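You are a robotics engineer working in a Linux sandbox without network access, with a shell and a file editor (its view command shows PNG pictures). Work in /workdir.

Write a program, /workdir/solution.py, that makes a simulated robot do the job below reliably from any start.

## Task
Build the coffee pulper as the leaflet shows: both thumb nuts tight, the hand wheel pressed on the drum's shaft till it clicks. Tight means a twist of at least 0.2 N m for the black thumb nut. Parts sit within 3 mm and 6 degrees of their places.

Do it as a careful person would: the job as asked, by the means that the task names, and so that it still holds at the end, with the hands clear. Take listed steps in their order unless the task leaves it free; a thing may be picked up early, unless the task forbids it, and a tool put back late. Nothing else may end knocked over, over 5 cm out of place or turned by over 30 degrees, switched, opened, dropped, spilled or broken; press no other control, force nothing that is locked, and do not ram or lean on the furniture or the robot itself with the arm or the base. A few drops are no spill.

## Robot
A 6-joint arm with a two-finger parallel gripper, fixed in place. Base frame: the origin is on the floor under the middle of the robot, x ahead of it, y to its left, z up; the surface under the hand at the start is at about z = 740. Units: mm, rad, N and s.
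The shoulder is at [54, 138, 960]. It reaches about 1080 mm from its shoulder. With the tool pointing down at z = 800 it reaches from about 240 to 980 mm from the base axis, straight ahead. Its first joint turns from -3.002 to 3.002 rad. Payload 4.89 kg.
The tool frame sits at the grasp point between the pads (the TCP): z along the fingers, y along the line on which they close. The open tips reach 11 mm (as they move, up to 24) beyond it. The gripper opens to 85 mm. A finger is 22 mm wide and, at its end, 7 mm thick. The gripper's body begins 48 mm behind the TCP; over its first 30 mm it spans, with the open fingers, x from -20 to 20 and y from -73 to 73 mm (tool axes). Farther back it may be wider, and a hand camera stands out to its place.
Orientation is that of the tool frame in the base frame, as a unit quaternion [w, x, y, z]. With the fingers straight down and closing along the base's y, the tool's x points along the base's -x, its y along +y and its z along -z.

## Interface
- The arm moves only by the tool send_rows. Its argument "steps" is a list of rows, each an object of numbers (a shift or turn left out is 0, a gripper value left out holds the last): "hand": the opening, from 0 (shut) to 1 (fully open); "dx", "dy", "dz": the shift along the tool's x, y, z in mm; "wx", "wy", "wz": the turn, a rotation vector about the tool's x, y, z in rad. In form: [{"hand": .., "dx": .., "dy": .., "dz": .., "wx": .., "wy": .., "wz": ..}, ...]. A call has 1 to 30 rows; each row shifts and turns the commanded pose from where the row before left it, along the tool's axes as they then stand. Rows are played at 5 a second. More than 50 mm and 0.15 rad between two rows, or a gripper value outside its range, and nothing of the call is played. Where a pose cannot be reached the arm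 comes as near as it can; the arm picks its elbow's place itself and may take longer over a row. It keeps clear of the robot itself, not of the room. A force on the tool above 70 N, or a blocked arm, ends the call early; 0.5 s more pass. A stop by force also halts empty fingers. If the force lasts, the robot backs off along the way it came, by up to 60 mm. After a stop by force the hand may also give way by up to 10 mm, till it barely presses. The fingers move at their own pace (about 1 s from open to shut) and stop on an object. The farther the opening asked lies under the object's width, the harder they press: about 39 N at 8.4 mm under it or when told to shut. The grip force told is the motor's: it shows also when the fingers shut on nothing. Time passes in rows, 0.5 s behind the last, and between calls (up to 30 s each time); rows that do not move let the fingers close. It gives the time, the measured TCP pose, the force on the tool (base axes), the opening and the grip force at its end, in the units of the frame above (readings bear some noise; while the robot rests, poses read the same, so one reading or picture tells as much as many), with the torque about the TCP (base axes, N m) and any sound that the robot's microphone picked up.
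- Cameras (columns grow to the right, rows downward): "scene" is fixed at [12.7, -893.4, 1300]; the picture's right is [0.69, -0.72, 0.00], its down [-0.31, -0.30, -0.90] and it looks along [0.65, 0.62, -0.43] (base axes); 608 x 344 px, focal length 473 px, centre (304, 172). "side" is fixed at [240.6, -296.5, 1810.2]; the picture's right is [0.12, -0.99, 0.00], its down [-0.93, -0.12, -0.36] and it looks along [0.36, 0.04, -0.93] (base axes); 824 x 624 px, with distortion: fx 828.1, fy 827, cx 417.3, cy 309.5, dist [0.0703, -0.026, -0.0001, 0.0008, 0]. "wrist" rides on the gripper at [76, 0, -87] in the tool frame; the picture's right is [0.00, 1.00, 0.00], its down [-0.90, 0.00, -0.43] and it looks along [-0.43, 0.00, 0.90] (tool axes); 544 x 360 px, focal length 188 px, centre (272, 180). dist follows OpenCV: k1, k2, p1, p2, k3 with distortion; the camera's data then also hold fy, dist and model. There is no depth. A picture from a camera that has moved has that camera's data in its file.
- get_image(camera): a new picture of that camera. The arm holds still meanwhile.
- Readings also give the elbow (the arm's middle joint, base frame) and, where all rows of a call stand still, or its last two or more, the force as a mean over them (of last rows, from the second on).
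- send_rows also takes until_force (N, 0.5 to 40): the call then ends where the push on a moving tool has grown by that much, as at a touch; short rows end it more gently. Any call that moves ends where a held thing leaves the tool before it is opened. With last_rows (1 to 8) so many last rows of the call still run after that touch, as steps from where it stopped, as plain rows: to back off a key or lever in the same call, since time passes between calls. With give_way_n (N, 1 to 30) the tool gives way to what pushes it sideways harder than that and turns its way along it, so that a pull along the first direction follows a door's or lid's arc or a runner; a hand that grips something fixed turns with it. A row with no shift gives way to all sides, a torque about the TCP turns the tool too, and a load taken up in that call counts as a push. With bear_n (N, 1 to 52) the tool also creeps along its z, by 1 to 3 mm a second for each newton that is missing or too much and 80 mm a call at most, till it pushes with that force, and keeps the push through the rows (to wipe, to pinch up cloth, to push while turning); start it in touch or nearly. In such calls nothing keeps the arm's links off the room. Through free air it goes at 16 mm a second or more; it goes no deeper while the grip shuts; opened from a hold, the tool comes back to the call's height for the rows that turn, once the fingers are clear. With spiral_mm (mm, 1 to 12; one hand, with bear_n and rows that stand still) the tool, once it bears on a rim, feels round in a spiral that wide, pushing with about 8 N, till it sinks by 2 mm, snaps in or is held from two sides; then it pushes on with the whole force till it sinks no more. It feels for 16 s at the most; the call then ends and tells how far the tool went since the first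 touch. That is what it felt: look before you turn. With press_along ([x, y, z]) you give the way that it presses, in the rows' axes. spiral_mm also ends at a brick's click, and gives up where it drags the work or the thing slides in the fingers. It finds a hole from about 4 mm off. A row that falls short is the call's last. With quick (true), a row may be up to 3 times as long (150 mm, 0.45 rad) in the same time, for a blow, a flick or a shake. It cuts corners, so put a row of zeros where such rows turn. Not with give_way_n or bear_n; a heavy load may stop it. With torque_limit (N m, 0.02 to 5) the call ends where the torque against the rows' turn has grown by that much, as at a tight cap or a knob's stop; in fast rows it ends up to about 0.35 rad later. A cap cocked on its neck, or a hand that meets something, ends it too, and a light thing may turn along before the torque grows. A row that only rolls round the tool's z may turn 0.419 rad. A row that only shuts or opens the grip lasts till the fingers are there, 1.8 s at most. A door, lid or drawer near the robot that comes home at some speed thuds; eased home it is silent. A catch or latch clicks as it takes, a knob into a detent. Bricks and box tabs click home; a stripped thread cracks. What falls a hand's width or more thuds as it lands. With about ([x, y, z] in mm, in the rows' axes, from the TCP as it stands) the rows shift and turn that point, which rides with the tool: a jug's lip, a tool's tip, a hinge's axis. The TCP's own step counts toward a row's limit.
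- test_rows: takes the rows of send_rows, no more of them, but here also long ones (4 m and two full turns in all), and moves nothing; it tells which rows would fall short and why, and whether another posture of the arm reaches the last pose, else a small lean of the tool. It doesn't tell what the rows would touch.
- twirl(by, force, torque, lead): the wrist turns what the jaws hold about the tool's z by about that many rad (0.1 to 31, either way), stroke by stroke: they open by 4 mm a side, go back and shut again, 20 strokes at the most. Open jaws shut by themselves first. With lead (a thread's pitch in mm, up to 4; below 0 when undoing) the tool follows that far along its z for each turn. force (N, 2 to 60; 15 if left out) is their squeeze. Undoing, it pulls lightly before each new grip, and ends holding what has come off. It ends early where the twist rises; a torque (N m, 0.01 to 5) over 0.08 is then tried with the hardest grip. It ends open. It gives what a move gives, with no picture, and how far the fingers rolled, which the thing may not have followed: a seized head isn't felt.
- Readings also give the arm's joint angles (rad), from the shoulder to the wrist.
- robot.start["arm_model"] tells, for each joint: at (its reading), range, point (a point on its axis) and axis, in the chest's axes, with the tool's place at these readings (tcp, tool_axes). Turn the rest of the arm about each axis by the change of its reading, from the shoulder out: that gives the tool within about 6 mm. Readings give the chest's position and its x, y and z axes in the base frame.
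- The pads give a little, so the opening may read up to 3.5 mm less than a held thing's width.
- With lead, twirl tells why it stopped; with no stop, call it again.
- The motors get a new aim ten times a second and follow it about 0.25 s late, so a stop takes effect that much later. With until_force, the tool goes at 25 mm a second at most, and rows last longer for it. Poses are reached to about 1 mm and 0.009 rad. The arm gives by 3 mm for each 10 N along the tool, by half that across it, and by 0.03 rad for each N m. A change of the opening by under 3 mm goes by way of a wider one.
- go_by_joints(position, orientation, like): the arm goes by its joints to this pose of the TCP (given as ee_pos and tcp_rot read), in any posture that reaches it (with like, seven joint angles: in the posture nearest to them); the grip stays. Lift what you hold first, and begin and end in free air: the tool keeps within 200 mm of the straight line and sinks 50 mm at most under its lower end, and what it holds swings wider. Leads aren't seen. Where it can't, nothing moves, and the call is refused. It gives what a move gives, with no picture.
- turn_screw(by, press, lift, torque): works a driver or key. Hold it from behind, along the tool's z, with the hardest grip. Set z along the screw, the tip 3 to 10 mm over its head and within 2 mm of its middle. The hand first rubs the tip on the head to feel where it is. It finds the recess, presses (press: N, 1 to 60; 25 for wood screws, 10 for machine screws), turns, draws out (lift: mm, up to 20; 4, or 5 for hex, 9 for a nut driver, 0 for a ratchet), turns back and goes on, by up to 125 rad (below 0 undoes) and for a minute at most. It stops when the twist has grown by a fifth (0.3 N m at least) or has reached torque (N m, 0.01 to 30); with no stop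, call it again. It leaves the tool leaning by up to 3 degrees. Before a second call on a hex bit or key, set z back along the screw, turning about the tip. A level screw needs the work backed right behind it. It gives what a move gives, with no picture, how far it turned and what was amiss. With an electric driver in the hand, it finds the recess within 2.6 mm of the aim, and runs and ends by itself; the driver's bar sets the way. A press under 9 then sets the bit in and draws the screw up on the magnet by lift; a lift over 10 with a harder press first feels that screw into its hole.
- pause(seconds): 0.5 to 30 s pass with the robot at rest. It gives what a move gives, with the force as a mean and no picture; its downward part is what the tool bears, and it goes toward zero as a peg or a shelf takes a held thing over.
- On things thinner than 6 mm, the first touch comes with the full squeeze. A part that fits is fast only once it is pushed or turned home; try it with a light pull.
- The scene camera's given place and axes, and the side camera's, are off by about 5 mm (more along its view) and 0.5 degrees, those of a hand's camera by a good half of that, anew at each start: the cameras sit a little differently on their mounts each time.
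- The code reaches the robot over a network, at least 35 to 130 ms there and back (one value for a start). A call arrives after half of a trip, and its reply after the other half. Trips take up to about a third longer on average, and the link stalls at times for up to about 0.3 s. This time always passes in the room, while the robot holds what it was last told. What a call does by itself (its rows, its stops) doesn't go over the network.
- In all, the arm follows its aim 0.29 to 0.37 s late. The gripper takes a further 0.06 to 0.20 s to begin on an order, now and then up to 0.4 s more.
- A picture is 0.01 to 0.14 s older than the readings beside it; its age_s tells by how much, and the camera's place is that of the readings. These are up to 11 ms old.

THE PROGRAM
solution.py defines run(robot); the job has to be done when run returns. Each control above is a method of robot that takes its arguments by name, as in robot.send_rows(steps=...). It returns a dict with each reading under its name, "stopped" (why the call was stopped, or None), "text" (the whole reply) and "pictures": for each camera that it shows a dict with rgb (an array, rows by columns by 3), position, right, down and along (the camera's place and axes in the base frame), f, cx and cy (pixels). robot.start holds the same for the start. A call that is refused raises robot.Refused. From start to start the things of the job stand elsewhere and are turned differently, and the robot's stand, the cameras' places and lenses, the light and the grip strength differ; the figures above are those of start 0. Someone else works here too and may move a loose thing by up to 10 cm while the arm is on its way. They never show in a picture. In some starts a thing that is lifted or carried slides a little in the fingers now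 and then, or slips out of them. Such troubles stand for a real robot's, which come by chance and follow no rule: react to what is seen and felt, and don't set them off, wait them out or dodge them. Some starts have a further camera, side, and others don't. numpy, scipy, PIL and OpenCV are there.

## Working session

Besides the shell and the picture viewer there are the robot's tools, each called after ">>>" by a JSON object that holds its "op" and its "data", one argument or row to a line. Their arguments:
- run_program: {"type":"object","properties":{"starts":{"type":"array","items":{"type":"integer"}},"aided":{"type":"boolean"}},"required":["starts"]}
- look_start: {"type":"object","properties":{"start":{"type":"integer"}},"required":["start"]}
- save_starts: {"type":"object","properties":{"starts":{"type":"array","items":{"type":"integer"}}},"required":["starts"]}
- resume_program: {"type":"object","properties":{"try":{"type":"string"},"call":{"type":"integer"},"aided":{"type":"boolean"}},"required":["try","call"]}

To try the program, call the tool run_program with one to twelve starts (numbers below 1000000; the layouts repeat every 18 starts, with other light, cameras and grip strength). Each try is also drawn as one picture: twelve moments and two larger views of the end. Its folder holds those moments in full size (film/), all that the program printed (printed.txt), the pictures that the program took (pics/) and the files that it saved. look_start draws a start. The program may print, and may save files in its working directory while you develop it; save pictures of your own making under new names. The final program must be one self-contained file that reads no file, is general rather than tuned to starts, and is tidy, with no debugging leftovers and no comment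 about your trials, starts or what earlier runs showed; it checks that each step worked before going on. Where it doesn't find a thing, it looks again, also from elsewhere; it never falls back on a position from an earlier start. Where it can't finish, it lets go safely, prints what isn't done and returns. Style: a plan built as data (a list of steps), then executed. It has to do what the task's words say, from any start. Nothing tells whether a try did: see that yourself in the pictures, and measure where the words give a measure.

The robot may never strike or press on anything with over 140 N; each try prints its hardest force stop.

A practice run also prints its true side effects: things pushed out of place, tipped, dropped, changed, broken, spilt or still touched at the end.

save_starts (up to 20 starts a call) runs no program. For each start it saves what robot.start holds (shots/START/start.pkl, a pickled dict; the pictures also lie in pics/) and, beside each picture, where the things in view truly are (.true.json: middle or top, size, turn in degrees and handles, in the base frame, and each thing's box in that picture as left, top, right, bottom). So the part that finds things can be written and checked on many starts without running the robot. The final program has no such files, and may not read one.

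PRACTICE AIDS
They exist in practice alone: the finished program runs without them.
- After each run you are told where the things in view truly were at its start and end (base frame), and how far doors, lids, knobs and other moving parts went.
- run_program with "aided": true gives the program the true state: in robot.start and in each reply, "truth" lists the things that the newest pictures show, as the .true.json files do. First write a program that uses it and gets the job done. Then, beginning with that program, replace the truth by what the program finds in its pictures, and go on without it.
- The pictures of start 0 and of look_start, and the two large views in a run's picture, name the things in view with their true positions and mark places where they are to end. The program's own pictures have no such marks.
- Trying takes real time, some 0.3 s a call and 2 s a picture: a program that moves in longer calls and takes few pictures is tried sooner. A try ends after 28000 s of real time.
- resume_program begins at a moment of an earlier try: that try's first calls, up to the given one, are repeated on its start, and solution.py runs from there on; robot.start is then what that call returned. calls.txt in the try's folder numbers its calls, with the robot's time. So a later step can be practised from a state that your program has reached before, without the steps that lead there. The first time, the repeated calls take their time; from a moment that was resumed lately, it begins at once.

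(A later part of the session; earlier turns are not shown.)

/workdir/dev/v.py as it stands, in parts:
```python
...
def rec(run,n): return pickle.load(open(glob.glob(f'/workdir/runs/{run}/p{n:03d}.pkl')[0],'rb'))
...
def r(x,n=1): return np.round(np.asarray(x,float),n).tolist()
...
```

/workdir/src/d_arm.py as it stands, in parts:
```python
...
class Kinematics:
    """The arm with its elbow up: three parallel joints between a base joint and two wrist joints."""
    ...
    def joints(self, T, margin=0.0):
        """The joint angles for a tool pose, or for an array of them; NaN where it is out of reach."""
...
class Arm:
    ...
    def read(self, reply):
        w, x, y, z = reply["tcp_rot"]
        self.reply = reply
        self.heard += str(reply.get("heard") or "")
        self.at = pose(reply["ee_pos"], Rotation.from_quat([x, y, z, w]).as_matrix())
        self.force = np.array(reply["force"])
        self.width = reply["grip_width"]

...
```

```bash
cd /workdir && grep -v '^    p.* frame' runs/014_start8/printed.txt | sed -e 's/; the commanded pose is now the measured one//' -e 's/ion: \[.*//' | cut -c1-170 | sed -n 94,128p; ls runs/014_start8 | grep -v pkl; sed -n 40,46p runs/014_start8/calls.txt | cut -c1-300; cat runs/014_start2/* 2>/dev/null | head -20
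```

```text
   ! twirl 364 1049.0 the twist at the wrist rose to the torque asked for None 4.381 [-0.2, 0.0, 0.8] 39.9 
[1056|934|c369]  p110 sits True 0.55 n154 [1.3, 2.9] [-1.0, -0.5, 0.6]
the left thumb nut: in place
[1064|939|c373] p112 inspect plate [422.5, 803.2, 785.0] 0.69 moved 0.4 tilt 0
[1064|939|c373]  choose cost 1.4 w10 g0.2 lean 0>0 z772 last=True
[1079|948|c382]  p113 picked w 9.9 [-0.1, 0.0, 0.1][0.0, 0.0, 0.0]
    p114 hold 0.31>0.50 n37 [-0.5, -0.2, -0.9][-0.0, 0.4, -0.2] TAKEN
    p115 hold 0.28>0.59 n34 [-0.6, 0.3, -1.0][0.0, -0.0, 0.3] TAKEN
    p116 hold 0.42>0.56 n39 [5.3, 0.1, -2.5][0.0, -0.6, 0.1] TAKEN
[1098|967|c391]  push 0 [-0.1, -0.3, 52.6] -> [4.7, 0.1, 4.7] F [1.0, -1.0, -3.0] False
    p117 hold 0.56>0.63 n34 [-5.0, -0.1, 0.1][-0.0, 0.5, -0.1] 
   ! send_rows 400 1116.9 stopped in row 2: it sank and bears again, or is held from two sides None None [-0.6, -1.1, 0.4] 9.9 .0, -0.0, 960.1]|chest axes: [[1.0, 0.0, 0.
    p118 hold 0.50>0.61 n34 [1.4, 0.0, -0.8][0.0, -7.3, 0.0] TAKEN
[1117|988|c401]  push 1 [-0.2, 0.1, 52.8] -> [-6.1, 1.1, 47.7] F [-1.0, 1.0, 0.0] False
    p119 hold 0.50>0.62 n34 [-5.0, -0.1, 0.1][-0.0, 3.6, -0.3] TAKEN
the breast plate: it does not lie well in the fingers
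    p120 hold 0.42>0.66 n37 [0.6, -0.1, 4.2][0.0, -0.2, -0.2] TAKEN
    p121 hold 0.62>0.66 n36 [-0.1, -0.0, -1.0][-0.0, -0.2, -0.0] 
[1134|1004|c410]  push 0 [-0.1, -0.4, 29.7] -> [-1.5, 0.8, 0.7] F [-0.0, -0.0, -2.0] True
[1163|1058|c428] stock fr[452,480,798]0.44 dr[430,491,813]0.52 ca[414,537,825]0.65 ca[458,412,825]0.55 nu[394,530,842]0.53 nu[438,404,842]0.50 le[802,750,872]0.44 ho[771,
[1195|1084|c432] p131 inspect plate [163.5, 528.2, 776.0] 0.71 moved 0.8 tilt 0
[1195|1085|c432]  choose cost 1.6 w10 g0.2 lean 0>0 z771 last=True
[1211|1097|c442]  p132 picked w 10.1 [0.0, 0.0, -0.1][0.0, 0.0, 0.0]
    p133 hold 0.47>0.53 n45 [-3.9, -0.1, -0.3][-0.0, 2.7, -0.1] 
the breast plate: it does not lie well in the fingers
    p134 hold 0.49>0.63 n36 [-0.3, -0.1, -0.5][-0.0, -0.2, -0.1] TAKEN
    p135 hold 0.56>0.61 n34 [-0.0, -0.1, -0.6][-0.0, 0.2, -0.1] 
[1230|1121|c453]  push 0 [-0.2, 0.3, 28.7] -> [-0.3, 0.2, 0.4] F [-0.0, -0.0, -2.0] True
[1259|1175|c473] stock fr[449,480,794]0.44 dr[431,491,807]0.52 ca[417,536,818]0.65 ca[454,413,818]0.55 nu[401,529,835]0.53 nu[438,406,834]0.50 le[800,750,873]0.59 ho[771,
[1288|1195|c477] p146 inspect plate [582.2, 130.1, 776.0] 0.72 moved 0.8 tilt 0
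[1288|1195|c477]  choose None
[1288|1195|c477]  choose None
[1288|1196|c477]  choose None
the breast plate: there is no way to grasp it
[1312|1260|c493] stock fr[446,480,789]0.44 dr[432,491,801]0.52 ca[421,535,812]0.65 ca[451,415,811]0.55 nu[408,528,826]0.53 nu[439,408,825]0.50 le[802,750,872]0.46 ho[771,
calls.txt
film
film.png
pics
printed.txt
solution.py
40 99.6 s send_rows
41 103.4 s send_rows
42 103.4 s get_image
43 109.6 s send_rows
44 112.0 s send_rows
45 118.3 s send_rows
46 118.4 s get_image
���}�(�pic�}�(�position��numpy._core.multiarray��_reconstruct����numpy��ndarray���K��Cb���R�(KK��h�dtype����f8�����R�(K�<�NNNJ����J����Kt�b�C�j@������~�fffff��@�t�b�right�hh	K��h��R�(KK��h�C�i�q���?�鷯�?-C��6Z��t�b�down�hh	K��h��R�(KK��h�C�J�4�?�y�):��jM��?�t�b�along�hh	K��h��R�(KK��h�C��x�&1�?�t�Vڿ��+e�쿔t�b�f�G@gvfffff�cx�G@q�cy�G@f��age_s�G?�bM����rgb�hh	K��h��R�(KMhM K��h�u1�����R�(K�|�NNNJ����J����Kt�b�B�af`cicflfflehmffldekdekdgnggmfglfgleinhinhinilqknslnslmqkmrlaf`af_lqjntnounntmmtmkrklslntnpupouonsnotontonsnntmouopuppuppvqqxrszsszsszsrxsrxsuzutztsyst{us{us{tszsu|uu}vu}vu~wuxuxw~xxyxyxzxyy�{yzv}wxyx~yy�{y�zz�|{�}{�~}�|�|�|�|�z�}{�}|�~}�}�|�~|�~~�~w{timfotmx�xy�z|�}}�~}�~~�~�~}�~}�|�~|�}��}�|�{�}{�|{�||�|}�}�������������������prlhkdx|v~�|�~y�|y�{y�zz�|z�|{�|{�|{�||�|z�{z�{y�{|�}|�|{�}z�|z�{{�|{�}{�|z�{{�{xzw~yx~yw~wyxw}wv|vt{utztw}ww}wx}wx}xx~yxyxxw~wxxw~ww}wx~xv}uv}uu{tuzsuzsv{uv|vt{urysrystzsu|uv|vv|vv}wu|uv}vu|ut{ttztv|uw}vy~xzyx~wx~ww}wx~xv|vtztu{tu{utzusytu|utztv{vz~zy}zx|xv{vpuqotplqlchbbgafkdfjdeicbe`Z[VWXR]`YX\UVZSTWOLNFHJBCF?MMI\ZX\ZXVTRTRPTRPIGF00/&&'**,''(232CCAA?=DB@LJHPMLPMLQPOONLNMJLJHKIGJHEIFCHDA@<9:512+%?7,XL;��j��u��t��s��u��u��t��v��x��y��u��r��n��m��m��l��q��p��p��n��m��m��n��p��o��o��q��r��t��v��u��u��u��w��x��y��z��z��{��{���������������������}��~��~������������������}��}��~����~����������������}����}������������������~��}��|��~�������������������}��~������~��~��}��{��y��v��r��s��p��q��q��s��u��v��w��y��y��y��z��{��z��y��z��y��w��x��{��|��z��w��t��t��u��w��t��s��q��p��n��m��m��n��p��q��r��s��q��p��r��r��r��t��t��v��w��v��t��s��s��t��w��w��v��w��x��x��y��{��x��z��z��z��y��z��y��y��z��z��z��y��x��y��y��x��w��x��w��y��y��x��z��{��{��|��~��~��{��z��x��x��x��y��x��x��v��w��z��z��y��z��{��z��y��z��z��z��y��x��y��|��{��{��{��{��}������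��������������������������������������������������³�³�����������������������������������������������������������~��}������������������~�����������������������������������~������~��}��}��|��|��|��}����~��glehnhgnghoghoghnggnfgmfhoghnhhngimginiinijpjmslnsmnsmnsmpuojpidibcgajoinslntmmsllslmslmrlounntnovopvppvpmtnmsmotopupqwrqwqrysrysszst{tsytsytsytryss{tszts{tt{ut{uu|vv}ww~xw~xv~xwxx~yx}xx~yxyxyx~yyyx~yxyxyyyy�z{�||�~|�~}�~}�|�|�~|�~{�~{�}{�~~��}�~}�z�{x~xvzsqvntyrwxz�|{�}~�~�~�~�~�}�|�~~��}��~��~��}�}�{�}{�|~�~~�������������������z~wjngmqk{�z|�}{�|z�{z�{z�{{�||�}{�}y�{{�|{�|y�{z�|{�|z�|{�|z�||�}|�}|�}|�}{�{{�{xyx~yw}xyxxxxxw~wv}vv}wv|vx~xzyx~xy�zy�zyyw~xv}wv~ww}xv|vu{uv{uu{tw|utzttztu{vtzuszsszsu{tv}vv}wv}vu|uv|uw}vu{uu|vtzuv}vv}vx}wy~xyxyxx~xv|vw|vv|uu{uu{ttztu{tv|uw}vx}wx}xx}yyzx}xuzutytpupkpkfkdglffkechb`d_[^YY\U\`Y\`XVZRRUMNQHHKCBD>BC?ONKYWUXVTTRQQONKJH332112)(*##$//.A@?CB@GDCLIHOMKPNMQOMPOMQPNMLJNLILJGJHEDA<=:282'XN@��o��|��|��y��v��s��t��u��x��w��w��s��o��m��m��m��o��p��r��r��p��o��n��n��p��r��s��s��s��t��u��u��u��v��v��x��x��y��{��|��|�������������������������}������������������������������~���������������������~������������~��}��}��{��{��~�����������������������~����~����}��}��}��|��w��u��t��t��u��t��u��x��y��{��{��|��~��}��}��|��|��{��|��|��|��{��|��{��x��v��u��w��v��w��v��u��s��q��p��r��q��r��r��s��s��t��t��r��t��t��t��v��w��v��w��t��t��u��v��x��x��w��v��w��w��y��v��w��x��y��y��z��{��{��z��x��x��y��x��y��z��x��y��y��w��w��w��x��z��{��{��|��{��}��}��}��y��z��y��w��y��w��x��y��x��y��{��y��z��z��y��x��w��y��x��y��x��y��y��x��y��{��|��|��~�����������������������������������������������������³�²�³�³�³���������������������������������������������������~��}��}��}��~��~����~�������������������������������������������}��~��~��~��|��|��|��}��}��~�������inhjpijpijqjiohioijpiiohiohiohjpijohkpjlqkkpjmrmnsmotnntnntnntmkpieicdibmrjounntmnunmslotnpuoovopvpqwqouomtnnuoovoouoqxrsyssyssyss{ts{tsytsztsztsztt{ut{tt{tt{tu|uu|vw~xw~xw~xxzxyx~yx}yyzxzw~yyzy�zw~xwyxxx~xy�z{�|{�}|�~|�~{�~{�~|�}�|�~|�~~��}�~�|�|v}vrxqpvou{sz�zz�|}�|�~}�}�~�~��}�~��|�}����~���~��|�~{�}{�|}�}}�~��������������������uysdhaqun}�|}�~{�|{�}{�}{�|z�{{�}z�|z�{{�||�}{�}{�}{�}{�}|�~|�||�|{�{{�||�|z�{yyx~xyxx~ww}wyxw}wx~xxxx~xy�zyzz�zz�zyyyyxyw~xv}wt{utzutzuuzuv|vu{uu{uu{utyttzuu{uu{uu{ux~xv}ww~xv}ww}vu|uv}wu|vu|vu|vv|vx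}wzyy~xx~xw}xw}wv|uv|uu{tv|vtzst{tv|vx~ww}vx}wyyy~xx}wv|vu{vv|wuzurxrsxrnsmhngdic^b\W[UW[T[_XUYRQTLNPHGJBBD>?@;HHDZYVYWUVTRRPNFEDGHFYYY334'&'00/BA@FEDJHFMKJPNMRPNSPOQOMSRPONKNMJMKHJGBA=5>7*\R?��n�������|��x��s��t��v��v��w��t��o��n��n��n��m��o��n��p��r��r��r��q��n��p��q��s��s��r��s��u��v��u��v��u��w��x��y��{��}��~�����������������������������������������������������������~��~�����������������������������~��}��~��~��}��|��~����������������~��~�������������~��}��}��}��~��~��y��u��s��v��x��w��z��z��~��|��}����������}��}��}��~��}����|��z��x��x��w��w��x��y��x��w��x��s��t��v��u��u��t��u��s��s��u��u��u��v��w��v��v��u��t��v��u��u��w��w��v��w��u��t��u��w��x��v��v��w��y��z��|��z��z��z��x��z��y��x��x��y��y��v��u��u��v��v��w��y��|��}��}��|��~��}��|��z��y��x��y��y��z��{��z��y��y��y��y��y��x��w��w��u��x��z��{��y��x��y��x��y��|��}��������������������������������������������������������³����������������������������������²���������������������������~��~��{��{��{��}��~��}�����������������������������������~�����������������}��}��|��z��{��}��}���������jojkpjkqjkqjkpjkpjkpikpijpijpijoikpikpjkqklqkmrmnrmotnouootoouopuokoicf`gkdotmqwpmtmntnpuopvppvppvppvpouopvpowppwppwqsytszttzstzttztt{ttztu{vrysszts{uv}vu}uu}vu}vw~xxyxyxyv~xw~xw}xw}xyzy{w~yxzxzx�zv~xxywxxy{�}{�|{�}|�}}�}�|�}�|�~|�~}�~��}�}w}vsxrrxqu|tz�z{�|{�}}�}�~}�~����}�~��}�~��}�~�~��~��~��|�|�~|�}}�}}�~~������������������~oslejbuzs�~~�~}�~z�||�}y�{z�{{�|{�|{�|{�|{�}z�}{�~{�}{�}{�||�|{�{{�{|�}{�|z�{z�zyyw}wx}xv|vw}wwxxxyyy�yy�zyyx~yyzw~xwxv}wv|wv{vtzusxsu{utztuzttzttytv{vu{vw|vv|vv}wxyxyw~xv}vv}vw~wwxv~wu|uu|uw|vw}ww}ww}wv|vv}ww}wv|vv|uw|vu{tu{tv|vv}wxyw~ww~wz�{z�zx~xx~yw}wu{vx~yw|wtztsyrntninhdic[^XVYSZ]WVZTSVOORJKMFDG@AC>?@<HHESROWVSVURRQNTSRHHH677:::876EDCHGEKJIQONPOMSQOTRQRPOTRQPNLPOLLJDGB9ME6j`I��r�����~��v��x��w��v��w��y��w��s��n��j��l��n��o��o��o��q��q��q��q��r��q��q��q��r��s��s��t��s��u��u��v��w��x��x��y��{��}�������������������������������������~������������������������}��~��~��~����������������������������}������������������������|��|��~��������������~��}��}��}��}��{��y��w��v��y��{��{��{��|��������~����~��~����~���������|��z��z��x��x��w��w��x��x��y��x��v��s��v��w��u��u��t��u��u��u��v��w��w��w��x��w��v��u��u��v��t��u��u��u��v��u��r��s��t��w��w��w��x��z��z��y��z��z��y��w��w��w��w��u��w��u��r��q��r��t��t��t��z��|��~��~��~��}��|��|��z��z��y��y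��x��z��|��{��{��z��y��x��y��w��w��u��w��x��w��x��y��y��z��y��z��|��}������������������������������������������³�������������������³������������������������������������������������~���������}��|��{��|��{��}��~�����������������������������������������������������~��{��{��|��|��{��~�������������lqkmqlmrkmrkmrllpjlqklqjkpjjpijpilrklrkmsmmsmlqlmrmnsmmsmouppvppuootnimgcgahlfotnpvpotnpvopvpoupqwqqwrqwqqxrovppwqpwqqxssztsystztu{tu{utyttyttzuu|vt{vu|vt{uu}vv}wv}wx~yw~xwyx�zxzxyw}xx~yxzxzy�{x�zwywywywxwyy�{z�}z�}|�}|�~~��|�|�}��}�}�{�|w}wqwpqwpw}vz�z}�~{�}{�}|�~~�~���~��~�~�~��}��}��}�}�}�~��~��~��~�~�~}�~�~�������������������y~xgldinfyx�~�}�~|�}{�|{�|{�|{�|{�}{�|z�}{�}|�}|�~{�}|�}{�{|�||�|{�|y�yz�zx~xxxw}ww}ww}wu|uw~wy�xz�yz�zz�zz�zx}xx}xyzyzv}wtzuu{usytrxstzttysuzttystytw|vv{uw}ww}wx~yz�{y�zx~xyyx~xw~wx~wv}vv}vw}vuztw|vv{uw}vw}wv|wv}wv{vu{utztu{uv|uw}xw~xxyy�zx�yy�yz�zx~xyyw~xv}xw~yx}xv|wu{tryrmsmjoiad^UXRXZTWZTRUOORKKNGJLFEHBCE@>?;=>9GGCSSOSRPQPOJII???==<?><LKIKKIMLKUTSUSRTRPTRPSQPTRPPMKMJEJE<[RB�{d��������}��y��v��w��w��v��x��u��q��o��n��n��m��o��o��o��p��r��r��r��s��r��t��t��s��t��t��u��v��r��s��v��w��w��x��y��{��}��~��������������������������������������������������������������|��}��}��~�������������������������������������������������������|��{��y��|��������������~��~��~��}��}��{��z��y��y��z��z��|��}��}��~���������~��~��~��~��~������|��{��w��y��y��x��y��w��w��x��z��z��z��x��v��w��v��u��w��u��v��u��w��w��w��w��w��u��t��r��u��u��u��t��t��u��v��u��s��t��u��w��w��x��x��z��z��y��z��z��w��w��v��u��q��p��r��r��n��n��q��t��u��u��z��}��~��}��}��}��{��{��z��y��y��z��{��{��{��z��y��y��y��x��x��w��u��x��x��y��y��z��z��z��y��|��|��}��~���������������������������������������������´����������´��������������������������������������������������}����~������~��|��{��z��z��}�����������������������������������������������������~��|��{��{��{��{��|�������~�����~��}nsmotootnnsmnsmntmmsmmsmlrkkqjjpikqjkrkntnmslntmntmlrlntnntnntnntootootnkoicg`imgqvprwqouoovoqwqrwqrwqqwqrxrqwqqxrpwqqyssztu|vu{uu{uw|vvzuuzuuzuszuv|wu{vu|wu|vw~xw}xw}ww~xw~xx�yy�{w~yy�{w~yy�zxzx�zx�{x�zw~ywzwyx�zy�{z�}z�}|�~{�||���}�}�|�~yyv|urxrqwqw}w{�|}�~}�|�~|�}|�~|�~|�~|�~���}�}�~~��~����}�~�~�~�~�~�~}�}~�~~�~~�~������������������punaf^nsl}�|~�~|�~{�|z�|z�{{�|{�|{�}z�{y�|z�|{�|{�}|�~|�}z�{{�|{�{y�zy�zz�zyyw}wv}wv|vu|vv}vw~ww~vyyyyz�zyzy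zxzx~yw}xu|wu{vu{urxrrxrsyssystzstztuzuw}wv|vx~wyyz�{y�zz�{zzzyx~xxxx~ww|vv{uu{vv|vv{uv{uv|ux~xx}xw}xv}wu{uu|uw|wv|vw}wx~yyyz�zz�zxxy�zyzx~yxzv}xyzy~yx~yv}ww}wtzsqvploi\_XY\U]`ZWZTQVOPTMNQKIKFIKFBD?<=9?@<HGDNMKTTQQQOKJIIHHLKJRQPPONTSQ^][^]\XWVWVTVTRUSPRNIYSIjaP��i��|��~��y��w��x��w��y��x��s��p��o��m��o��o��p��o��n��p��p��p��r��s��r��s��t��u��s��u��u��v��t��u��u��s��v��x��y��z��|��~������������������������������������������������������������������~��}��}��~����������������������������������������������������}��x��v��u��z��~�����������������~��~��}��}��|��{��|��{��z��}����������������������������~��}��|��z��{��y��y��z��y��x��x��x��y��{��{��y��x��w��y��z��y��y��x��w��v��v��x��y��v��s��r��u��w��u��r��s��s��u��w��w��w��x��x��w��y��z��x��y��z��z��z��x��u��r��s��q��l��l��m��m��k��m��q��t��w��w��y��}����~��~��~��|��z��y��z��z��{��z��|��z��y��y��z��w��v��u��u��v��w��z��x��y��y��z��{��y��{��������������������������������������������������´�������������´�´����������²����������������°������������~��{��~��~����~��}��}��~��|��z��{��}��~����������������������������������������������������~��|��z��z��|��}��}��}��~��~��~��~��~��~pvopuoqvppvoounouonunntmounmrklrkkrkmtmmtmnumounntmnunovopvoouontnpupqvprvohledibmqkqwpqwppvoqvpqvpswrrxqqxqsyssysryssztu{uv|vv|vw|vuzuvzuv{vu{uv}wu|vv|vu|ww~yxyu|vu|vw~xw~xwywzwzxzx~yxzz�{y�{z�|z�|x�zwzx�{x�{y�|y�|{�}{�~{�}{�}~����}�~yyu{uqvqsysu|v{�||�~}�|�|�}|�~{�}|�~{�~|�}�}�~}�~|�}}�~~��~��~��~��~�}�~}�~�~�~~�~~�~~�~�����������������|�{jngbg`sxq~�~|�}{�}{�~{�}z�|z�|z�|y�{x�zz�}z�||�~|�~{�}{�}{�||�|z�{w~xx~xyyw}wv|wv|vu{vu{uv}vv}vw}wyyz�{z�{z�{w~xxzxyv|wv|vu{uuztuzuv{uu{tszrsysu{vv|wx~xy~xz�zzzz�{z�{{�{z{yzx~yx}wx}wv|vw|wv|vtztv{uv|uw}vw|ww}xv}wu|uu{uw}wy~yyzx~xyzz�zz�zy�zz�{z�{y{w~yv}yz�|}�}yzw~xy�zx~xw}wuztmqk`d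]ae^ae_\`ZX[VVYTRUPJLGCE@>@;9:6EEBKKIONLNMKMLJTSRSRP]\ZZYW`_]dcacb`iighge_^[VRLicW��s�����y��{��w��u��w��x��y��x��t��o��k��l��m��q��r��q��q��p��q��p��r��s��s��t��t��u��u��u��v��t��v��u��u��u��u��w��x��z��}��~�������������������������������������������������������������������~��}��}��~��~����������������������������������������������~��x��s��p��o��t��y��~����������������������~����~��~��}��}��~��}��������������������������������~��|��z��{��|��z��{��{��z��x��x��y��z��{��{��y��y��y��y��|��|��y��v��w��y��y��x��u��t��s��v��y��x��r��p��r��v��w��x��x��y��x��y��z��z��y��y��y��z��y��w��r��o��o��k��i��i��k��k��i��l��q��u��w��x��y��}����~��}��~��|��|��z��z��{��{��{��{��{��z��z��z��y��w��v��v��v��v��x��y��z��z��{��|��|��}�����������������������������������������������������������´�Ķ�ô�ô�������������²������������������������}��{��|��|��}��~��~��}��}��~��~��~��|��|��}����������������������������������������������������~��}��{��{��z��{��{��{��{��}��}��}���������ouopuopuopuoqwpounovnovoounntnntnntnlslnumoumqvoounovopvpqwqqvqntopupqvorwppungkdgkdnslrwqqvpqvpqvprwrqwqqwqqwqsystzttytu{uw|ww|ww|wv|vv{vv{uw~wv}wv|vv}wv}...
< truncated lines 48-84 >
...k��o��o��p��p��p��p��p��q��r��s��r��q��p��q��q��q��o��n��n��n��m��l��j��j��k��l��l��n��l��l��n��l��o��q��s��q��p��p��p��t��q��r��q��q��s��t��q��q��s��p��o��n��o��j��b��d��v�������������������������~��������������������������������������������������������������������������������������������������������������������������������~��y��v�pwo`i_QhUG_;-])m/"o-#o4+lA8H.'@3,H@9]UM[SJZRIjbXjbWg_TlbWbXN]SI[QHMB:H70R3,l82|93y3-o6/Z7/SC:WMDwncsi^lbVj`Upf[ujaxmcfXO[C:oB:�\U�YR�SL�RJ�RK�E=vKAvaU|qe��w��x��{��ztfQziM��`��h��i��m��q��y��{��~��~��{��u��o��n��k��g��h��m��n��q��q��o��j��g��i��m��i��c�{[�qWqdYUQ[?E`:Gh8Gg4@\6=PDFSHIRIJQJIPIGNNKPb_bWTWOLRPNTPNUONTONUNNVNNXOOZMLWONVRQWNMTMMVKKVLLYLMZLM\LN]IK\JM^JOaHNbJPfKRkIRlISoEQoBQsDV|Pf�b{�e��d�c�c�e��g��o��o��p��v�����~��x�����Ycy0&(*)&%$"#'+-.///024%,A1--/6#>*H.O"2T#3V/S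 /T1W/DnWp�Yt�Vp�Um�Mb�L_�Xh�W`}ts}��������w��y��x��x��v��q��i��]�wR�rP�mPSD-@5%d\M����������������������������������������������������������������{��y��y��v�{nuobwqdtn`f`S\VJWQFQLBPJBQH@SC9Q5)T/]2e5m;!o;!p; p:s;!x@%t<!t< y@$y?#z@#z@"|B$|B$E'D&z>�E�m@Ϗ\ԕ^͐XˏVӘ_ԛbԜc֟gءg̔YʒW͖\ՠfաgԢhҠh۪s٧pҠgդlקpڬtשr׫u޴ߵ�ܳٰ}߶�้ݶ�۵�ݹ�།߼�ݻ�࿕޽�޾�޾��Ś������×�ę�ǝ�Ŝ�Ǟ�Ǡ�Ɵ�Ɵ��Ǡ�ȡ�Ǡ�ȡ�ɣ�ʥ�ɤ�ʥ�˧�˧�̨�ʨ�˩�ͪXZSWZRY]V[_X\`Y[_Y\`Z\`Y]aZ_c[^cZ^bZ\aX^bY^aY]aY_c\^c\]b\[a[[`Z\`Z\aZ]a[^b[^b[_c\`d]`e^_d]ae^`d]_d]`e]`d]^b\_c\_c\`e^`e]^aX^]QohV��q��o��i��g��h��g��g��g��i��i��i��g��h��h��h��g��i��i��h��g��h��g��h��i��h��i��i��f��f��e��e��e��f��d��e��d��d��e��e��e��e��e��e��c��d��g��j��k��m��m��o��r��q��q��p��r��s��r��q��q��r��p��q��r��q��p��n��n��n��n��n��o��o��n��o��m��l��j��h��k��m��l��j��i��g��j��k��k��o��o��o��l��m��k��j��j��k��l��m��q��s��s��r��s��o��m��n��m��l��a��c��s����������������������������~��������������������������������������������������������������������������������������������������������������������������������~��|��x�|ntk]naRp[IsR>wK7{I6q<,a1$X4)A+#>0*B71H>8I@9JA9PG?SJA]TKj`Wf\S_VMWLDM@8L81P.'f3,l-'s1+m4.\6/P:2dWN�ynypdneYlcWsh]uk`xndod[_NE_=5�LD�YR�SL�QI�SJ�ND�MBqTIuh\��}��y��y��~q^teK�_��k��k��o��s��y��x��z��w��q��i��f��c�~]�^��^��a��`��e��f��i��e��c��h��h��e��`�|\}kPugZTOWBId9Hk6Fh3@^;CYGJXHISIJQLLSKIQLJOROR_\_SPTPNSONTONTNLSNMUOOXNNXONYNNXMLVNNXKKVJKVKKWJKWIKWJLYJL[HKZFJ[INaIPfIQjGQmFQqCRvH[�Wo�_z�d��f��b~�a}�c~�d�f��j��q��x�������؆��DNgLSi"(;(*)'%#$"&'*-///..$<+5M.7O5=U"*@/+++/8)F .M"1R"2S#2U 1U(<dUl�Yr�Me�H]�0@f6BcFOlKQh`^h�������x��v��x��x��u��m��f��Y�tO�nM~jMPA,?4$h`R��������������������������������������������������������������}��|��|��{�{ntobni\oi]mgZd^Q]WKWQGPJAOH@E:2G3)N.!T-\2d6l:"o<#n: o:!q;"s<#q:!r;!t<"v>"x?#x?"{A#}C$~C%D%{@!y=�M%��Rٟhј_ǏWӝeףk٦nئn٦n֢iӟfצm߰x۬tԦoשtתvܰ{٬w֪u֫xܳ�۲~ڲ~۴�ݷ�۵�۵�۶�߼�޻�ݻ�ܻ�ݽ�ݽ�ݾ��������ř���Ŝ�Ě�������Ŝ�ǟ�ǟ�Ş�Ơ�ɤ�ɤ�ȣ�ȣ�Ȣ�ɣ�Ǣ�ɥ�ʦ�˧�ʨ�̪�ͪ�ͪ�ͫ�ͬ�έY[TW[SX[TZ^W[_X]aZ\`Z]`Z]aZ^bZ_d[_d[_c[^c[_c[_c[_c[_d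]^c\\a[[`Z\aZ\`Y]a[]aZ_b[^b[ae^_c]`d]_c\ae^`e]`f^_d\ae^_c]_c\ae^_c\_d[]`WcaS��k��s��n��g��f��h��h��i��i��j��i��i��i��i��j��i��i��k��j��h��f��g��g��h��g��g��h��f��d��c��d��c��d��f��g��h��g��g��h��h��f��h��j��j��l��n��o��p��n��q��q��r��r��s��r��q��q��q��q��p��q��q��p��q��r��o��o��o��p��o��p��o��o��o��n��n��k��h��h��j��g��f��f��g��g��h��j��m��n��k��i��b��`��d��d��e��g��i��l��m��m��o��p��r��o��k��h��f��g��[�wU�{_��������������������������������������������������������������������������������������������������������������������������������������������������������������~��|��u�xjyn]|lW�za�b�{]�wZ�gNuN9R0!?"A& H0*G1,I60J92K:3H91YKC\PGSH@J?7K=6VB;Q5.Q)"['!a$g'!i-'].(U5.`LCwj`wnbsk_pg\uk`wla|rgwmccVLX@7j<4�YR�UM�RI�RI�QG�RF}XMsbX�xm��s��v��}qfTiYA�vW��g��g��j��n��o��q��s��r��j��c�~]�yY�yY�~^�}]�yY�wW�|[�}\��^��`��^��b��f��c��a�_�nQueSWPPDH\;Hh2Ad.<[3<TGKZIJTKJSMLTLKRLJQMJOQMQTPSNKONLQNMSNMTNMUNMVMNXMMXLLXKKWLLWLLWKKVKLWJKWJKWIKXIKYGIXGK[GL_HPgGQjBMl?NrL_�Ri�_z�a~�a�d��a~�a|�a|�c}�f��m��{�����ar�N\x;F_6****&##!%(+,..0.0$=%0K9Da@Kh:Da8A[19Q"*?/))*,4&A,H!/N"0Q /Q 1W=Q{Tk�Md�@T|,;^7A\CI]`cqzy��yt�����x��q��t��r��q��k��c�|V�tP�lKzgKK<'@5%qiZ����������������������������������������������������������������|��v��tytgsnaql`qk_leZe^S^XMUNENIAJB;D80F0&M.!R.Y1b6!i9#m;$m;#m;#n;#o;#p;#p:"t>$s<!v>"y@$y@"~D%D%�E&}A#|@!r6�U)آmۧp֤l۪tګtۭwתuѣnۭw٬vۮxڰz۱|د{ܴ�޷�⻉߸�ݶ�۵�޹�޹�ݸ�ڷ�ݺ�߾�޼�࿒�ݿ�ݿ��Ù����ܿ�ٽ�ھ��ś�Ŝ�ƞ�Ş�ŝ�ĝ�Û�Ƞ�Ǡ�Ǡٿ�����ɤ�ɤ�ʦ�ʧ�ʧ�ɦ�ʧ�˩�ʨ�ȧ�˪�˪�̩�ʧ�ͬ�ϰ�ϲX[SWZSWZRY\U[^W^a[^c\\aZ_c]_c\^c[`d\`d\_c\^b[`c[_c[_c[_c\^b[^b[^b[]a[]b[^b[^b[_b[_c]`d]_b\`d]`d]bf_bg_af__c]ae^^b[`d]`e]_d\_cZ^`VheU�~e��o��m��i��i��j��k��i��k��m��l��l��k��k��j��i��i��j��g��g��f��f��g��e��g��g��g��f��f��e��f��g��h��i��j��j��k��j��j��k��m��m��l��m��m��o��o��o��o��p��q��r��r��p��n��p��q��p��o��o��p��p��q��q��q��q��p��q��p��q��n��o��n��l��j��i��h��g��g��g��e��g��f��g��i��i��l��i��_��]��\��\��^��c��b��d��h��g��f��e��f��h��h��i��g��e��c��d��`�vTmP��t������������������������������������������������������������������������������������������������������������������������������������������������������������{�p�yg�{e��s��j��a��^�Z�xV�x[�_IZ2%T'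 [,'S% Q& S*$R+$U2+\?7ZC<Q?8K81S;4[:2Z/'\' d' g%j&p.'g,&c4.aA:iWNxncyqfulatk_rh]xocxnd{pecQHY6.�F>�TL�QH�PG�QF�WKUIr_T}th��t��w��yshWcT<�nP��a��e��j��m��g��l��l��l��g��`�xY�uW�sU�vY�rV�mO�oQ�tU�yY�}[�]�~[��_��d��c��`�^�oQveMcXOMMXDMh4Bc0>]2<VFK\JKVKJSMLTMLTONVNLRNKOlgjUQTMKPMLSMLTMMUMMVMMWLMWMMYLMYLLXLLWJJUIISIJTJKVJKXJKZIKZGK[DJ^FOf@Ke;HgBQvFZ�I`�Zu�a}�b��d��d��a|�_y�d}�k��w��}��JZ{#2P:53/-+'$%'(*-.//./"<%0LDPoTa�Q_�GTvAMm5@]4>W2;Q&.B 5.+*+08(D+I .M,N);aWm�Wo�Si�>Pr?Je_ev�����ٜ���������w��w��w��u��p��f��^�}Y�pOxeJH:%B8(vo`�������������������������������������������������������������s�{o|xk}yl{viyuhvpcsm`mf[d^SZTJMG?C>7@:3=3+F4+S;0X;/Z:,Y3#a6$g:&f8#f8#g9$h:&g8$l;%p<$s=#u>#w?#y@#~D&�D%C$~A$}@#v:�GϚi�~ݰ{ܰ|ܱ~ܳ�ݴ�۲�߷�۳�ڳ�ծ|۶�޺�ܹ�ݺ�ܺ�۸�ܺ�ݻ�߽�޽�ݼ�ڹ�ݾ����޿���×�Ś��ě�ě�Ŝ�Ɵ�ɣ�Ş�ƞ�ŝ�Ş�Ɵ�Ǡ�Ǡ�ǡ�Ȣ�ǡ�ǡ�Ơ�Ȥ�ʥ�Ǣ�ʦ�˨�˩�˩�˪�ͬ�̬�ʪ�ή�ͭ���Ѽ��ͮ�β�зZ^UX[TX[TX[TZ]V^aZ_c\_d]ae^`d^_d\`e]_c\_c\_c\_c[`d\`d\_c\`d]`c\`c\]b[^c\]aZ]a[^b\_b\`d^`d^_c\ae^`d]af_af_ad^ad^ae^`d\^c[]b[`d]^b[^_TmgU��k��v��p��l��k��k��l��m��l��l��l��k��k��i��i��i��i��f��h��g��h��h��g��g��h��j��i��j��j��j��h��i��i��l��l��n��m��o��m��n��n��n��o��n��o��m��n��n��l��m��o��p��p��r��p��o��p��n��o��q��p��q��o��q��q��o��n��m��m��m��m��k��j��j��h��g��g��f��f��f��f��e��g��g��d��d��_��\�Z�}Y�{X�{W�{X�{X�vS�zV��Z��\��\��_��b��d��g��h��f��e��e��d��]�tU�g������������������������������������������������������������������������������������������������������������������������������������������������������������x�}l��k��z��z��h��a��]��W�zS�|Z�x^xJ9r8.�C=�F@�B;�A:�B;�F?vD=_6/Q.'S/(i=4p7-v2(w,#}.%/&|,$z.&t.'s81j?8Z@8`RIpg\kbXmdYmeZulbqh]zoddVLS90g4-�UM�QI�NE�OD�XL�TIq\Q}sg��w��t��v�yhj[E{iM�|\��b��g��i��f��g��g��j��f�~_�rU�mRuaGr^ExcI{fJjM�mO�uU�wV�|[�{Y�~\��c��a�|[�zY�uUyhLdVEVOPJNa<Ge2?_1<WHMaOP\NMVMMUNMUNMUNMTNLPXTWQLONLPLLRMMTMLUMLVKKUKLVMNZLMYJLWKLWJJUJJUGHSJLWGIVHJZGJ[EJ]@F\?F]?G]BKbLWtIX{BU}H_�Zt�c�f��f��h��n��t��cw�<Nn6Ed'E!>#>";5/+(''),011/-.":%/KEQpP]_m�Xh�P_�JY}EStBNn>Ie6?W5=S,5J"*@5/+-18%A*G)H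 0SI^�]u�Vn�Qf�\k�w����پ�ց�������������~��|��w��q��e��\�{V�lKsaGG:'H>0xj�����������������������������������������������������������~��t��s�~q�~p�|o}xkzuhtnblf[`ZPWQIOJBIE?MJDVPJg]V�rk�vn~lclSIX:-\:,\9*Y7(Y7(\:+\8)`7&i;'p>&r=#wA${C&~D'C&B%A%�B%|@ �N(Ƒd湇ฆկ~س�޺�ݺ�޻�ཎ޻�޼�ݻ�࿑������ۼ�����޿�޾�޾�����×����Ø�ę�ę����Ù�Ě�Ě�Û�Ĝ�ǟ�Ƞ�ǡ�Š�Ơ�ƞ�ĝ�ȡ�ǡ�ǡ�ǡ�ɣ�Ȣ�ȣ�ȣ�ʥ�ɥ�ġ�ʧ�˩�˩�̬�ͭ�̮�Ͱ�α�β�β�̰�̰�ͳ�ƭ�վZ^VZ^VZ^VZ]UZ]V\`Y]bZ`d]ae^ae^`d]`d\`d]ad^`d]`d]_b[`d]`c]ae^`d]`d]_c]^c\^c\^c\_c]^b[`d]`e^`d]af^_d\`e^`e^ae^cg`ae^`d]_d\]c[]c[]b[^bY`^QtlX����v��n��l��l��k��l��m��l��l��m��l��l��j��j��j��i��j��k��k��i��k��j��i��j��k��l��k��k��k��k��l��m��o��o��n��n��n��n��o��n��m��m��n��m��m��m��m��n��o��n��p��q��o��o��o��n��p��q��r��o��p��q��p��o��o��l��k��l��l��m��k��i��i��g��f��d��e��f��e��e��c��e��c��Z�{U�tO�kI~gG{eEhIxbCydE~iJ�pN�xU�{V�}Y��]��`��c��d��e��a��c��c��c��a�wV�tY��w�������������������������������������������������������������������������������������������������������������������������������������������������������w��p��w�����t��e��`��]��W�|R�}Y�y]�dQ�E:�E=�G@�E>�F>�A:}5.r1*e*#^&r6,�B7�D8�B7�C8�D9�B7�A6�7.0'}:2yF?a@9Q>6ZMD_TK_UK]SJYPG]TJkaWcWNQ;3a5.�UN�RJ�ME�MD�UK{NDnYN}sg��u�r��w��ziZGsbG�|\��d��g��k��k��h��d��l��d�xYwcHjV=aK3mV=t]Bv_Cr\@�kN�z[��b��d��a��`��a�~]�yX�wW�vU�pRtcL]QHQNVJPh8Cc/:Y9?VTUcPOXMMTONVNMUNMTLJOGCGQMPOMPLLQLLTMMVKKUJJUKLVKLWKMXKLXIJVIJUJKWGJUFIVCFWBH[@G]FNeFMcEH[UUblluwx�ns�KVuEW}Vl�\u�f��p��q��������DRp!?="?">#<!81-+.210/22//8'2MEQoR`�ap�^n�^o�Yj�Pa�M]�IX{HUvEPn7A\3<S*3H!+A )A$=5106#=#?&C*K>Ry^v�d~�bz�av�du�w��v��iu������������~��|��v��o��d��Z�{VzeFaP7B4#OF8��z�������������������������������������������������������������z��x��w��u}xksnboj^mi]eaVYUKSOG[WQmje���������������������uf`iWPlYQhVM[H?P;3G0'I,!V2#g;'l:"q<!u>"y@$y?#{?$|?#~A$}A"x>�oE缎Ἅܺ�޽�߿�ݽ�ظ�ں����ܾ�ܾ�������������Ø���Զ�ָ���Ś�ě�Û�Ɲ�Ǟ�Û�ŝ�Ŝ�Ú��ĝ�Ǡ�Ş�Ş�Ơ�ǡ�ǡ�ş�ȣ�Ơ��ơ�Ȣ�ơ�Ơ�ǡ�ʦ�ʧ�Ȧ�˪�ʩ�ƥ�ˬ�˭�ɬ�̱�ε�Ϸ�и�һ�Խ�־�ؿ�ռ]aZ]bZ]bY\`XZ^V[_W^bZ_c[ae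]ae^bf__d]af^`d]`d]ad]_c\`d^`d^`d]be^be^`d]`e^_d\`e]_d\^c[]b[_d]_d]`d]`e]`e]`e^bf_bg_af_`e^^c\]b[^c\]c[^c[^`VebT��l��y��r��n��l��m��m��m��q��o��p��o��m��l��m��k��k��l��l��m��l��l��k��j��j��k��k��l��l��l��l��m��m��n��n��p��o��n��o��n��o��n��n��n��n��n��n��m��n��p��n��o��q��p��o��m��n��n��o��n��m��n��m��o��o��m��l��l��l��l��l��k��j��h��g��f��d��c��e��d��a��^��\�|T�wP�oJ�iGycDr[>oX=gP6fN5iP8oU<{bF�kK�uS�xU�vS�}W��]��[��\��\��_��_��b��c�yW�uW��n��������������������������~��������������������������������������������������������������������������������������������������������������������������~��s��y�����x��n��g��e��_��\��X��]��i�gTg9.s;3�JB�OG�HA�=6u3-n,&n*#q(�E9�H:�D6�C6�@4�B5�C7�G:�F;�9/�?7�NGkA;X:4ZA:aJB`LCXF>I:2K=5TG?L?6C/'Y0)�JC�RJ�NF�NF�QI|NEt^T~sh��t�~p��x���l_Mk[C�}^��g��g��i��j��d��a��h�zZ�sT}gKgO4\C&bG'bG$aH&u_?~iK�sT��g��g��_��^�zX�xV�vU�tS�vU�wW}jOhXF\RNQP^CKf3>]4<VPRcRQ[NLSNNTNNUNMTMLQMIN[V[SPTMLRLLTLLUJJUJKUIKUJLWJLXIKVIJVHIVHJXCGVDJ]@H^HSlIToPZuFMdNN\b\`zrp����bewJUrFX}Wn�i�����^p�ANl:Ea&B <"?!=!;6/.127 9 97213!>%/LANkTb�et�cs�`q�_o�\m�Xj�Qb�O_�KZ~JWyGSsCNk)3L1/4";)D!;6 :$?!<;<2YSk�o��g��ay�aw�j��g}�k~�{���������������y��q��e��\�|XyfG]L4@4#SK=������������������������������������������������������������������||xlyuitodjf[ebXc`WcaWTQINJDROJ[YUxxt��������������������������~�ysjd]SNM@:G4-H-"[6%j;%o;"r<!u="y?$|@%|@#~B%}A#u;�b<⸌��������������ټ�������Ù��Ù�Ù�Ù�ě�ě�������Ù�ě��ǡ�Ɵ�ƞ�ş�Ơ�Ɵ�ǟ��Ơ�şֹ�ؼ��Ɵ�ơ�Ğ�Ǣ�ɤ�ȣ�Ơ�ǣ�ßٿ��Š�ɥ�ȥ�Ǧ�Ȩ�ʫ�ˬ�Ũ�Ǫ�§�Ī�̵�θ�͸�͹�̷�ϸ�ӷ�Ǧ��m_d\`e]`e]^bZ\`X]aY^aZ_c[bf^af^ae_`d]ae^_c\_d\`d]_d]_d]`d^`d]cg_af^af_bg`_d]`d]^c\^b[^c\`d^af__d]`e]`e]af_af_bf`ae_`e^_d]_d]]b[]b[^b[^aY__UjfV��g��u��q��o��n��o��n��q��r��r��q��o��o��n��m��l��m��m��l��m��n��l��k��l��m��l��l��l��k��m��l��m��n��n��n��n��o��o��p��o��o��m��n��n��n��o��o��o��o��m��m��k��l��j��k��k��l��l��m��m��l��l��m��n��l��l��m��l��k��k��j��h��f��d��b��^��]��`��]��Z��Y�}U�vP�oK}fDw_@qY=kR9bH2iL9cE3fD4pK:xS?~\D�dHfH�iI�pN�yU�~X��[��_��^��a��c��b�~Z�tT�y_����������������������������������������������������������������������������������������������������������������������������������������������������z��r��y��u��s��o��k��h��d��`��]��e��srWE=!F%V0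)^3,d70[-'^.)b-'p/'�3)�G:�G8�E8�C7�9.�A6�E9�I=�K?�I>�JC�WPe2-W(#Z,%]0(^3*W1(R2+Q5.S:3N70G,&T*$�G@�TL�OH�NG�RJ�RIwaW~sh��u��r��x����xihYE�qT��c��`��b��]�yW�vU�wWkL�mMjR0`DeGfGjLnS${d=ydD{fH�`�^�{Y�|Z�yX�xV�wU�wW�xW�zY�uVxfMaRDVOQJM`6@\.8R8=PSS^OMTNMSNMTONUNMSMJPOLTSRZMLUKKTJJTJJUHITHHTIKWGJVIKXGJXDHXFL^BKaKWrR`~\k�Xg�P\zLSkZXfjbc~sm�{uxpnjhoPVhdq�gy�O`�=Lm%2P879#="; 953/47:">!= ;723$0NGTtUd�ix�et�br�`q�^p�\m�Xi�Sd�N`�N^�L[IVxR^~IUs:Fc#.I1,08(A(A!*D$@ = >*K$7]La�o��t��q��m��n��p��t��w�������������~��w��o��c��Y�}Y�tU_N7@5%YQD�����������������������������������������������������������~��������~xtjwtkxulusksrkyxr�����{~{��~||xvwshjg�����������������������������}mgdVNJJ=8C.&T2$h;'o;#p:!t="x?$|A&~B%|@$y>!s:�\6ڰ��Ř�����Ù�ę�Ś�Ù�Ɯ�������ě�Û�ĝ�ĝ�ƞ�Ɲ�ě�Ɲ�ŝ��Ϊ�ȣ�ş�Š�Ǣ�ǡ�Ȣ�ǡ�Ȥ�ơ��Š�Ơֺ�˯�ؽ��Ġ�Ƣ�š�ƣ�Ƥ�Ť�Ǧ�Ȩ����ä�Ȫ�ɭ�ʯ�Ī�ɱ�̷�ϼ����������î̶��£δ���`�~D`e]ae^bg_bf^_c[]`Y]`Y]aZae^bf_bf_`e]bf__d\_d\_d\_d]_d^_d^_d^`e^bf^bg_bf_ae_`e^_d]_d]`e^_c]_d^`e^_d\`e]_c]`d^ae_`e_`e_ae_^b[\aZ\bZ]b[_c\^`Y^^SmgT��n��y��s��r��q��p��o��o��o��n��m��o��o��q��n��n��n��m��n��n��l��l��l��k��l��k��k��l��k��k��m��m��o��o��n��p��o��o��p��n��n��p��m��l��k��j��k��m��l��j��j��j��j��h��i��j��k��k��k��g��h��g��g��h��f��k��h��g��f��b��c��c��a��c��b��b��^��\�U�yQ�tN�mJzbAqX:iO4jM6jJ6_=,_:-]4*g:0{J@�QE�RC}Q>{X@pT:{cF�oM�zU�Y��`��a��_��`��a��]�vS�rT��q����������������������~�����������������������������������������������������������������������������������������������������������������������x��q��r��q��p��n��i��h��e��f��e��o��pWA1+6'A/(F1*I2+C+%F+%K&g,$�F<�I<�H:�;/n!XYk �@6�OD�LA�RJ�a[FAq50�?8�C;�B:y90j1)_,%\-'[0*S*#U$?7�RJ�QI�PH�SK�TJwaWui��v��y��y�����y_R?yhM�wX�zY�~[�|Y�uS�vU�sS�pO�tQoV+mQ�b)�p2�>�~C�rBlW4r_@�vW�|[�yW�~\��^��]�zX�|[�zY�wW�rUlQn\HXLDEBJAF[29S03HRQ]PMTNKRMKRLLSKKRKJTHIUGIVGIUJKVHJTHIUHIUHIUHJWEIWGK\BH\FOfVb}Tc�Zl�`s�at�[m�Q`HRkUVfjdgujdvkc}to���������R^t&A779: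 :!95125:!>#A"@!?=:9,K2AbSc�iy�hy�hy�dt�`q�^p�^p�^p�\m�Sd�O_�M]�O^�R`�w��Yf�M[|LZy/<Y ;0.2 '>;AY,2L(E4A_Xh�ar�Sg�_u�w��u��s��u��v��w��x�������������}��u��m��`�X�~Y�z[XH2=2"b[N�����������������������������������������������������������{��y�~s��{������������������������������������dge������������������������������sol\USNB>G2+V5'f:&m:"o: t="x@$|B%}A%z=!y>"u<�Y4ڰ��ǚ�×ؼ�����Ú�Ú�Ú�ě�ě�Ú��ŝ�Ĝ����ʤ�Ɵ�Ŝ�ś�Ŝ�ƞ�Ǡ�ş�Ȥ�Ƣ����ɥ�Ǥ�ơ�ơ�Ƣ�ȥ�Ǥ�ƣ�Ǥ�ƣ����Ġ�ƣ׽�ֽ��ģ�ä�Ħ�ɬ�Ǭ�̱�̲�ʱ����ȱ�˶�¯�˹����������������ɫֿ���i��Q��A��<bg^bg_diach`bg_be^_a[_b[`d\ae]bf^`e]ae]`d]`d\`e]`d^`d^_c]^c]`e^bg^af^ae^af^ae^`e^_d]`e^`e^af`^c]`d]`e]`d]_d]`d^_d^`e_`e^_c\^b[]b[_d\_d]^b[^`X^\Pwn[�����x��q��q��p��o��o��l��m��n��p��q��q��r��p��p��n��n��o��n��m��l��l��l��l��m��l��m��m��m��p��o��p��p��o��o��p��o��n��m��n��l��j��i��i��j��i��k��h��h��g��g��f��f��d��c��b��b��a��b��d��d��d��e��f��e��f��f��e��e��e��b��a��^��Z�yR�xQ�uN�oI�kH}dDt[=lP7lL7oH7sG:o@6e3+a-'l60r84�GA�PI�[Q�RCmF2lO7�hJ�tR�zV��]��]��_��b��d��b��\�xW�{`�����������������������~���������������������������������������������������������������������������������������������������������������������������n��g��p��r��q��p��l��i��j��i��m��dwU@@&8( B81KA:NB;M?8L>7H81K0)f1(�MB�J>�I=~,"QA9?n$�PF�NC�VL�mf�PKx:4�C;�LD�LD�E=�@9�@9�A;}?8h/)\!~92�SK�QI�PH�TK~RHnXN}sh�t��v��z������k^LwfL�sT�|Z��a��b��c��c�~\�zX�|U�yH�y<�y5��<��>��?�zFp[7ubE�vX�}]�}[�]��`��^�vU�yY�xX�pQkNkPr_G_P?ULGGEP8;O8;O`_lWT\NLRKIQKKTHIUCFT9>P39K>BRFIVHJVHJVGHUHJXFJZBI\CLdBOkSc�]o�^r�]r�\p�_s�[n�Zj�GSoHMbWU_c[[rje������������dkx(4 9 9 84101!;!>$B$D$E @?>*K*;^Se�p��k~�h{�ex�cv�`r�`r�^p�_p�^n�`p�^n�Xg�Ra�ds�P_�Xg�O^�Te�Vh�Yi�@Nn&1N3
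```

```bash
cd /workdir && ls runs/014_start2 | wc -l; ls runs/014_start2 | tail -4; ls runs/014_start2 | grep -v pkl; tail -n 5 runs/014_start2/printed.txt 2>/dev/null | cut -c1-200; du -sh runs; df -h . | tail -1; free -m | head -2
cat > dev/t1.py <<'E'
exec(open('/workdir/dev/v.py').read())
st=pickle.load(open(glob.glob('/workdir/shots/8/start.pkl')[0],'rb')); kin=Kinematics(st)
for n in (17,18,19,36,37,38):
    d=rec('014_start8',n); print(n,d['call'],r(d['at'][:3,3]),r(d['at'][:3,2],2),r(kin.joints(d['at']),2))
E
OMP_NUM_THREADS=1 python dev/t1.py
```

```text
119
p116.pkl
pics
printed.txt
solution.py
pics
printed.txt
solution.py
    p115 hold 0.60>0.60 n45 [-0.1, -0.0, 0.1][-0.0, 0.2, 0.0] 
    p115 frame 0.23 n1093 [0.3, -0.3] 0.7
    p116 hold 0.43>0.55 n45 [1.2, -0.0, -0.9][-0.0, -0.6, 0.0] TAKEN
[877|821|c365]  push 3 [0.5, 0.2, 10.1] -> [-0.5, 1.3, -0.7] F [1.0, 0.0, -1.0] True
   ! send_rows 366 878.8  thud None [0.0, -0.5, 0.0] 32.0 
1.1G	runs
/dev/vda        252G  2.6G   79G   4% /
               total        used        free      shared  buff/cache   available
Mem:            3987         336        3199          13         671        3650
17 34 [340.3, 763.1, 834.2] [0.05, 0.03, -1.0] [1.06, 0.89, 1.09, 2.03, 1.6, -1.07]
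18 42 [372.4, 601.2, 992.6] [0.0, 0.0, -1.0] [0.89, 0.46, 1.39, 1.85, 1.57, 0.01]
19 46 [583.3, 131.8, 809.6] [0.0, -0.0, -1.0] [-0.0, 0.41, 2.03, 2.44, 1.57, -0.0]
36 96 [577.2, 125.7, 824.5] [0.0, 0.03, -1.0] [-0.03, 0.36, 2.05, 2.41, 1.54, -0.03]
37 103 [370.7, 602.2, 992.8] [-0.0, -0.0, -1.0] [0.9, 0.46, 1.39, 1.84, 1.57, 0.01]
38 105 [445.4, 477.9, 836.6] [-0.76, -0.3, -0.58] [0.6, 0.99, 0.94, 0.98, 1.39, 1.72]
```

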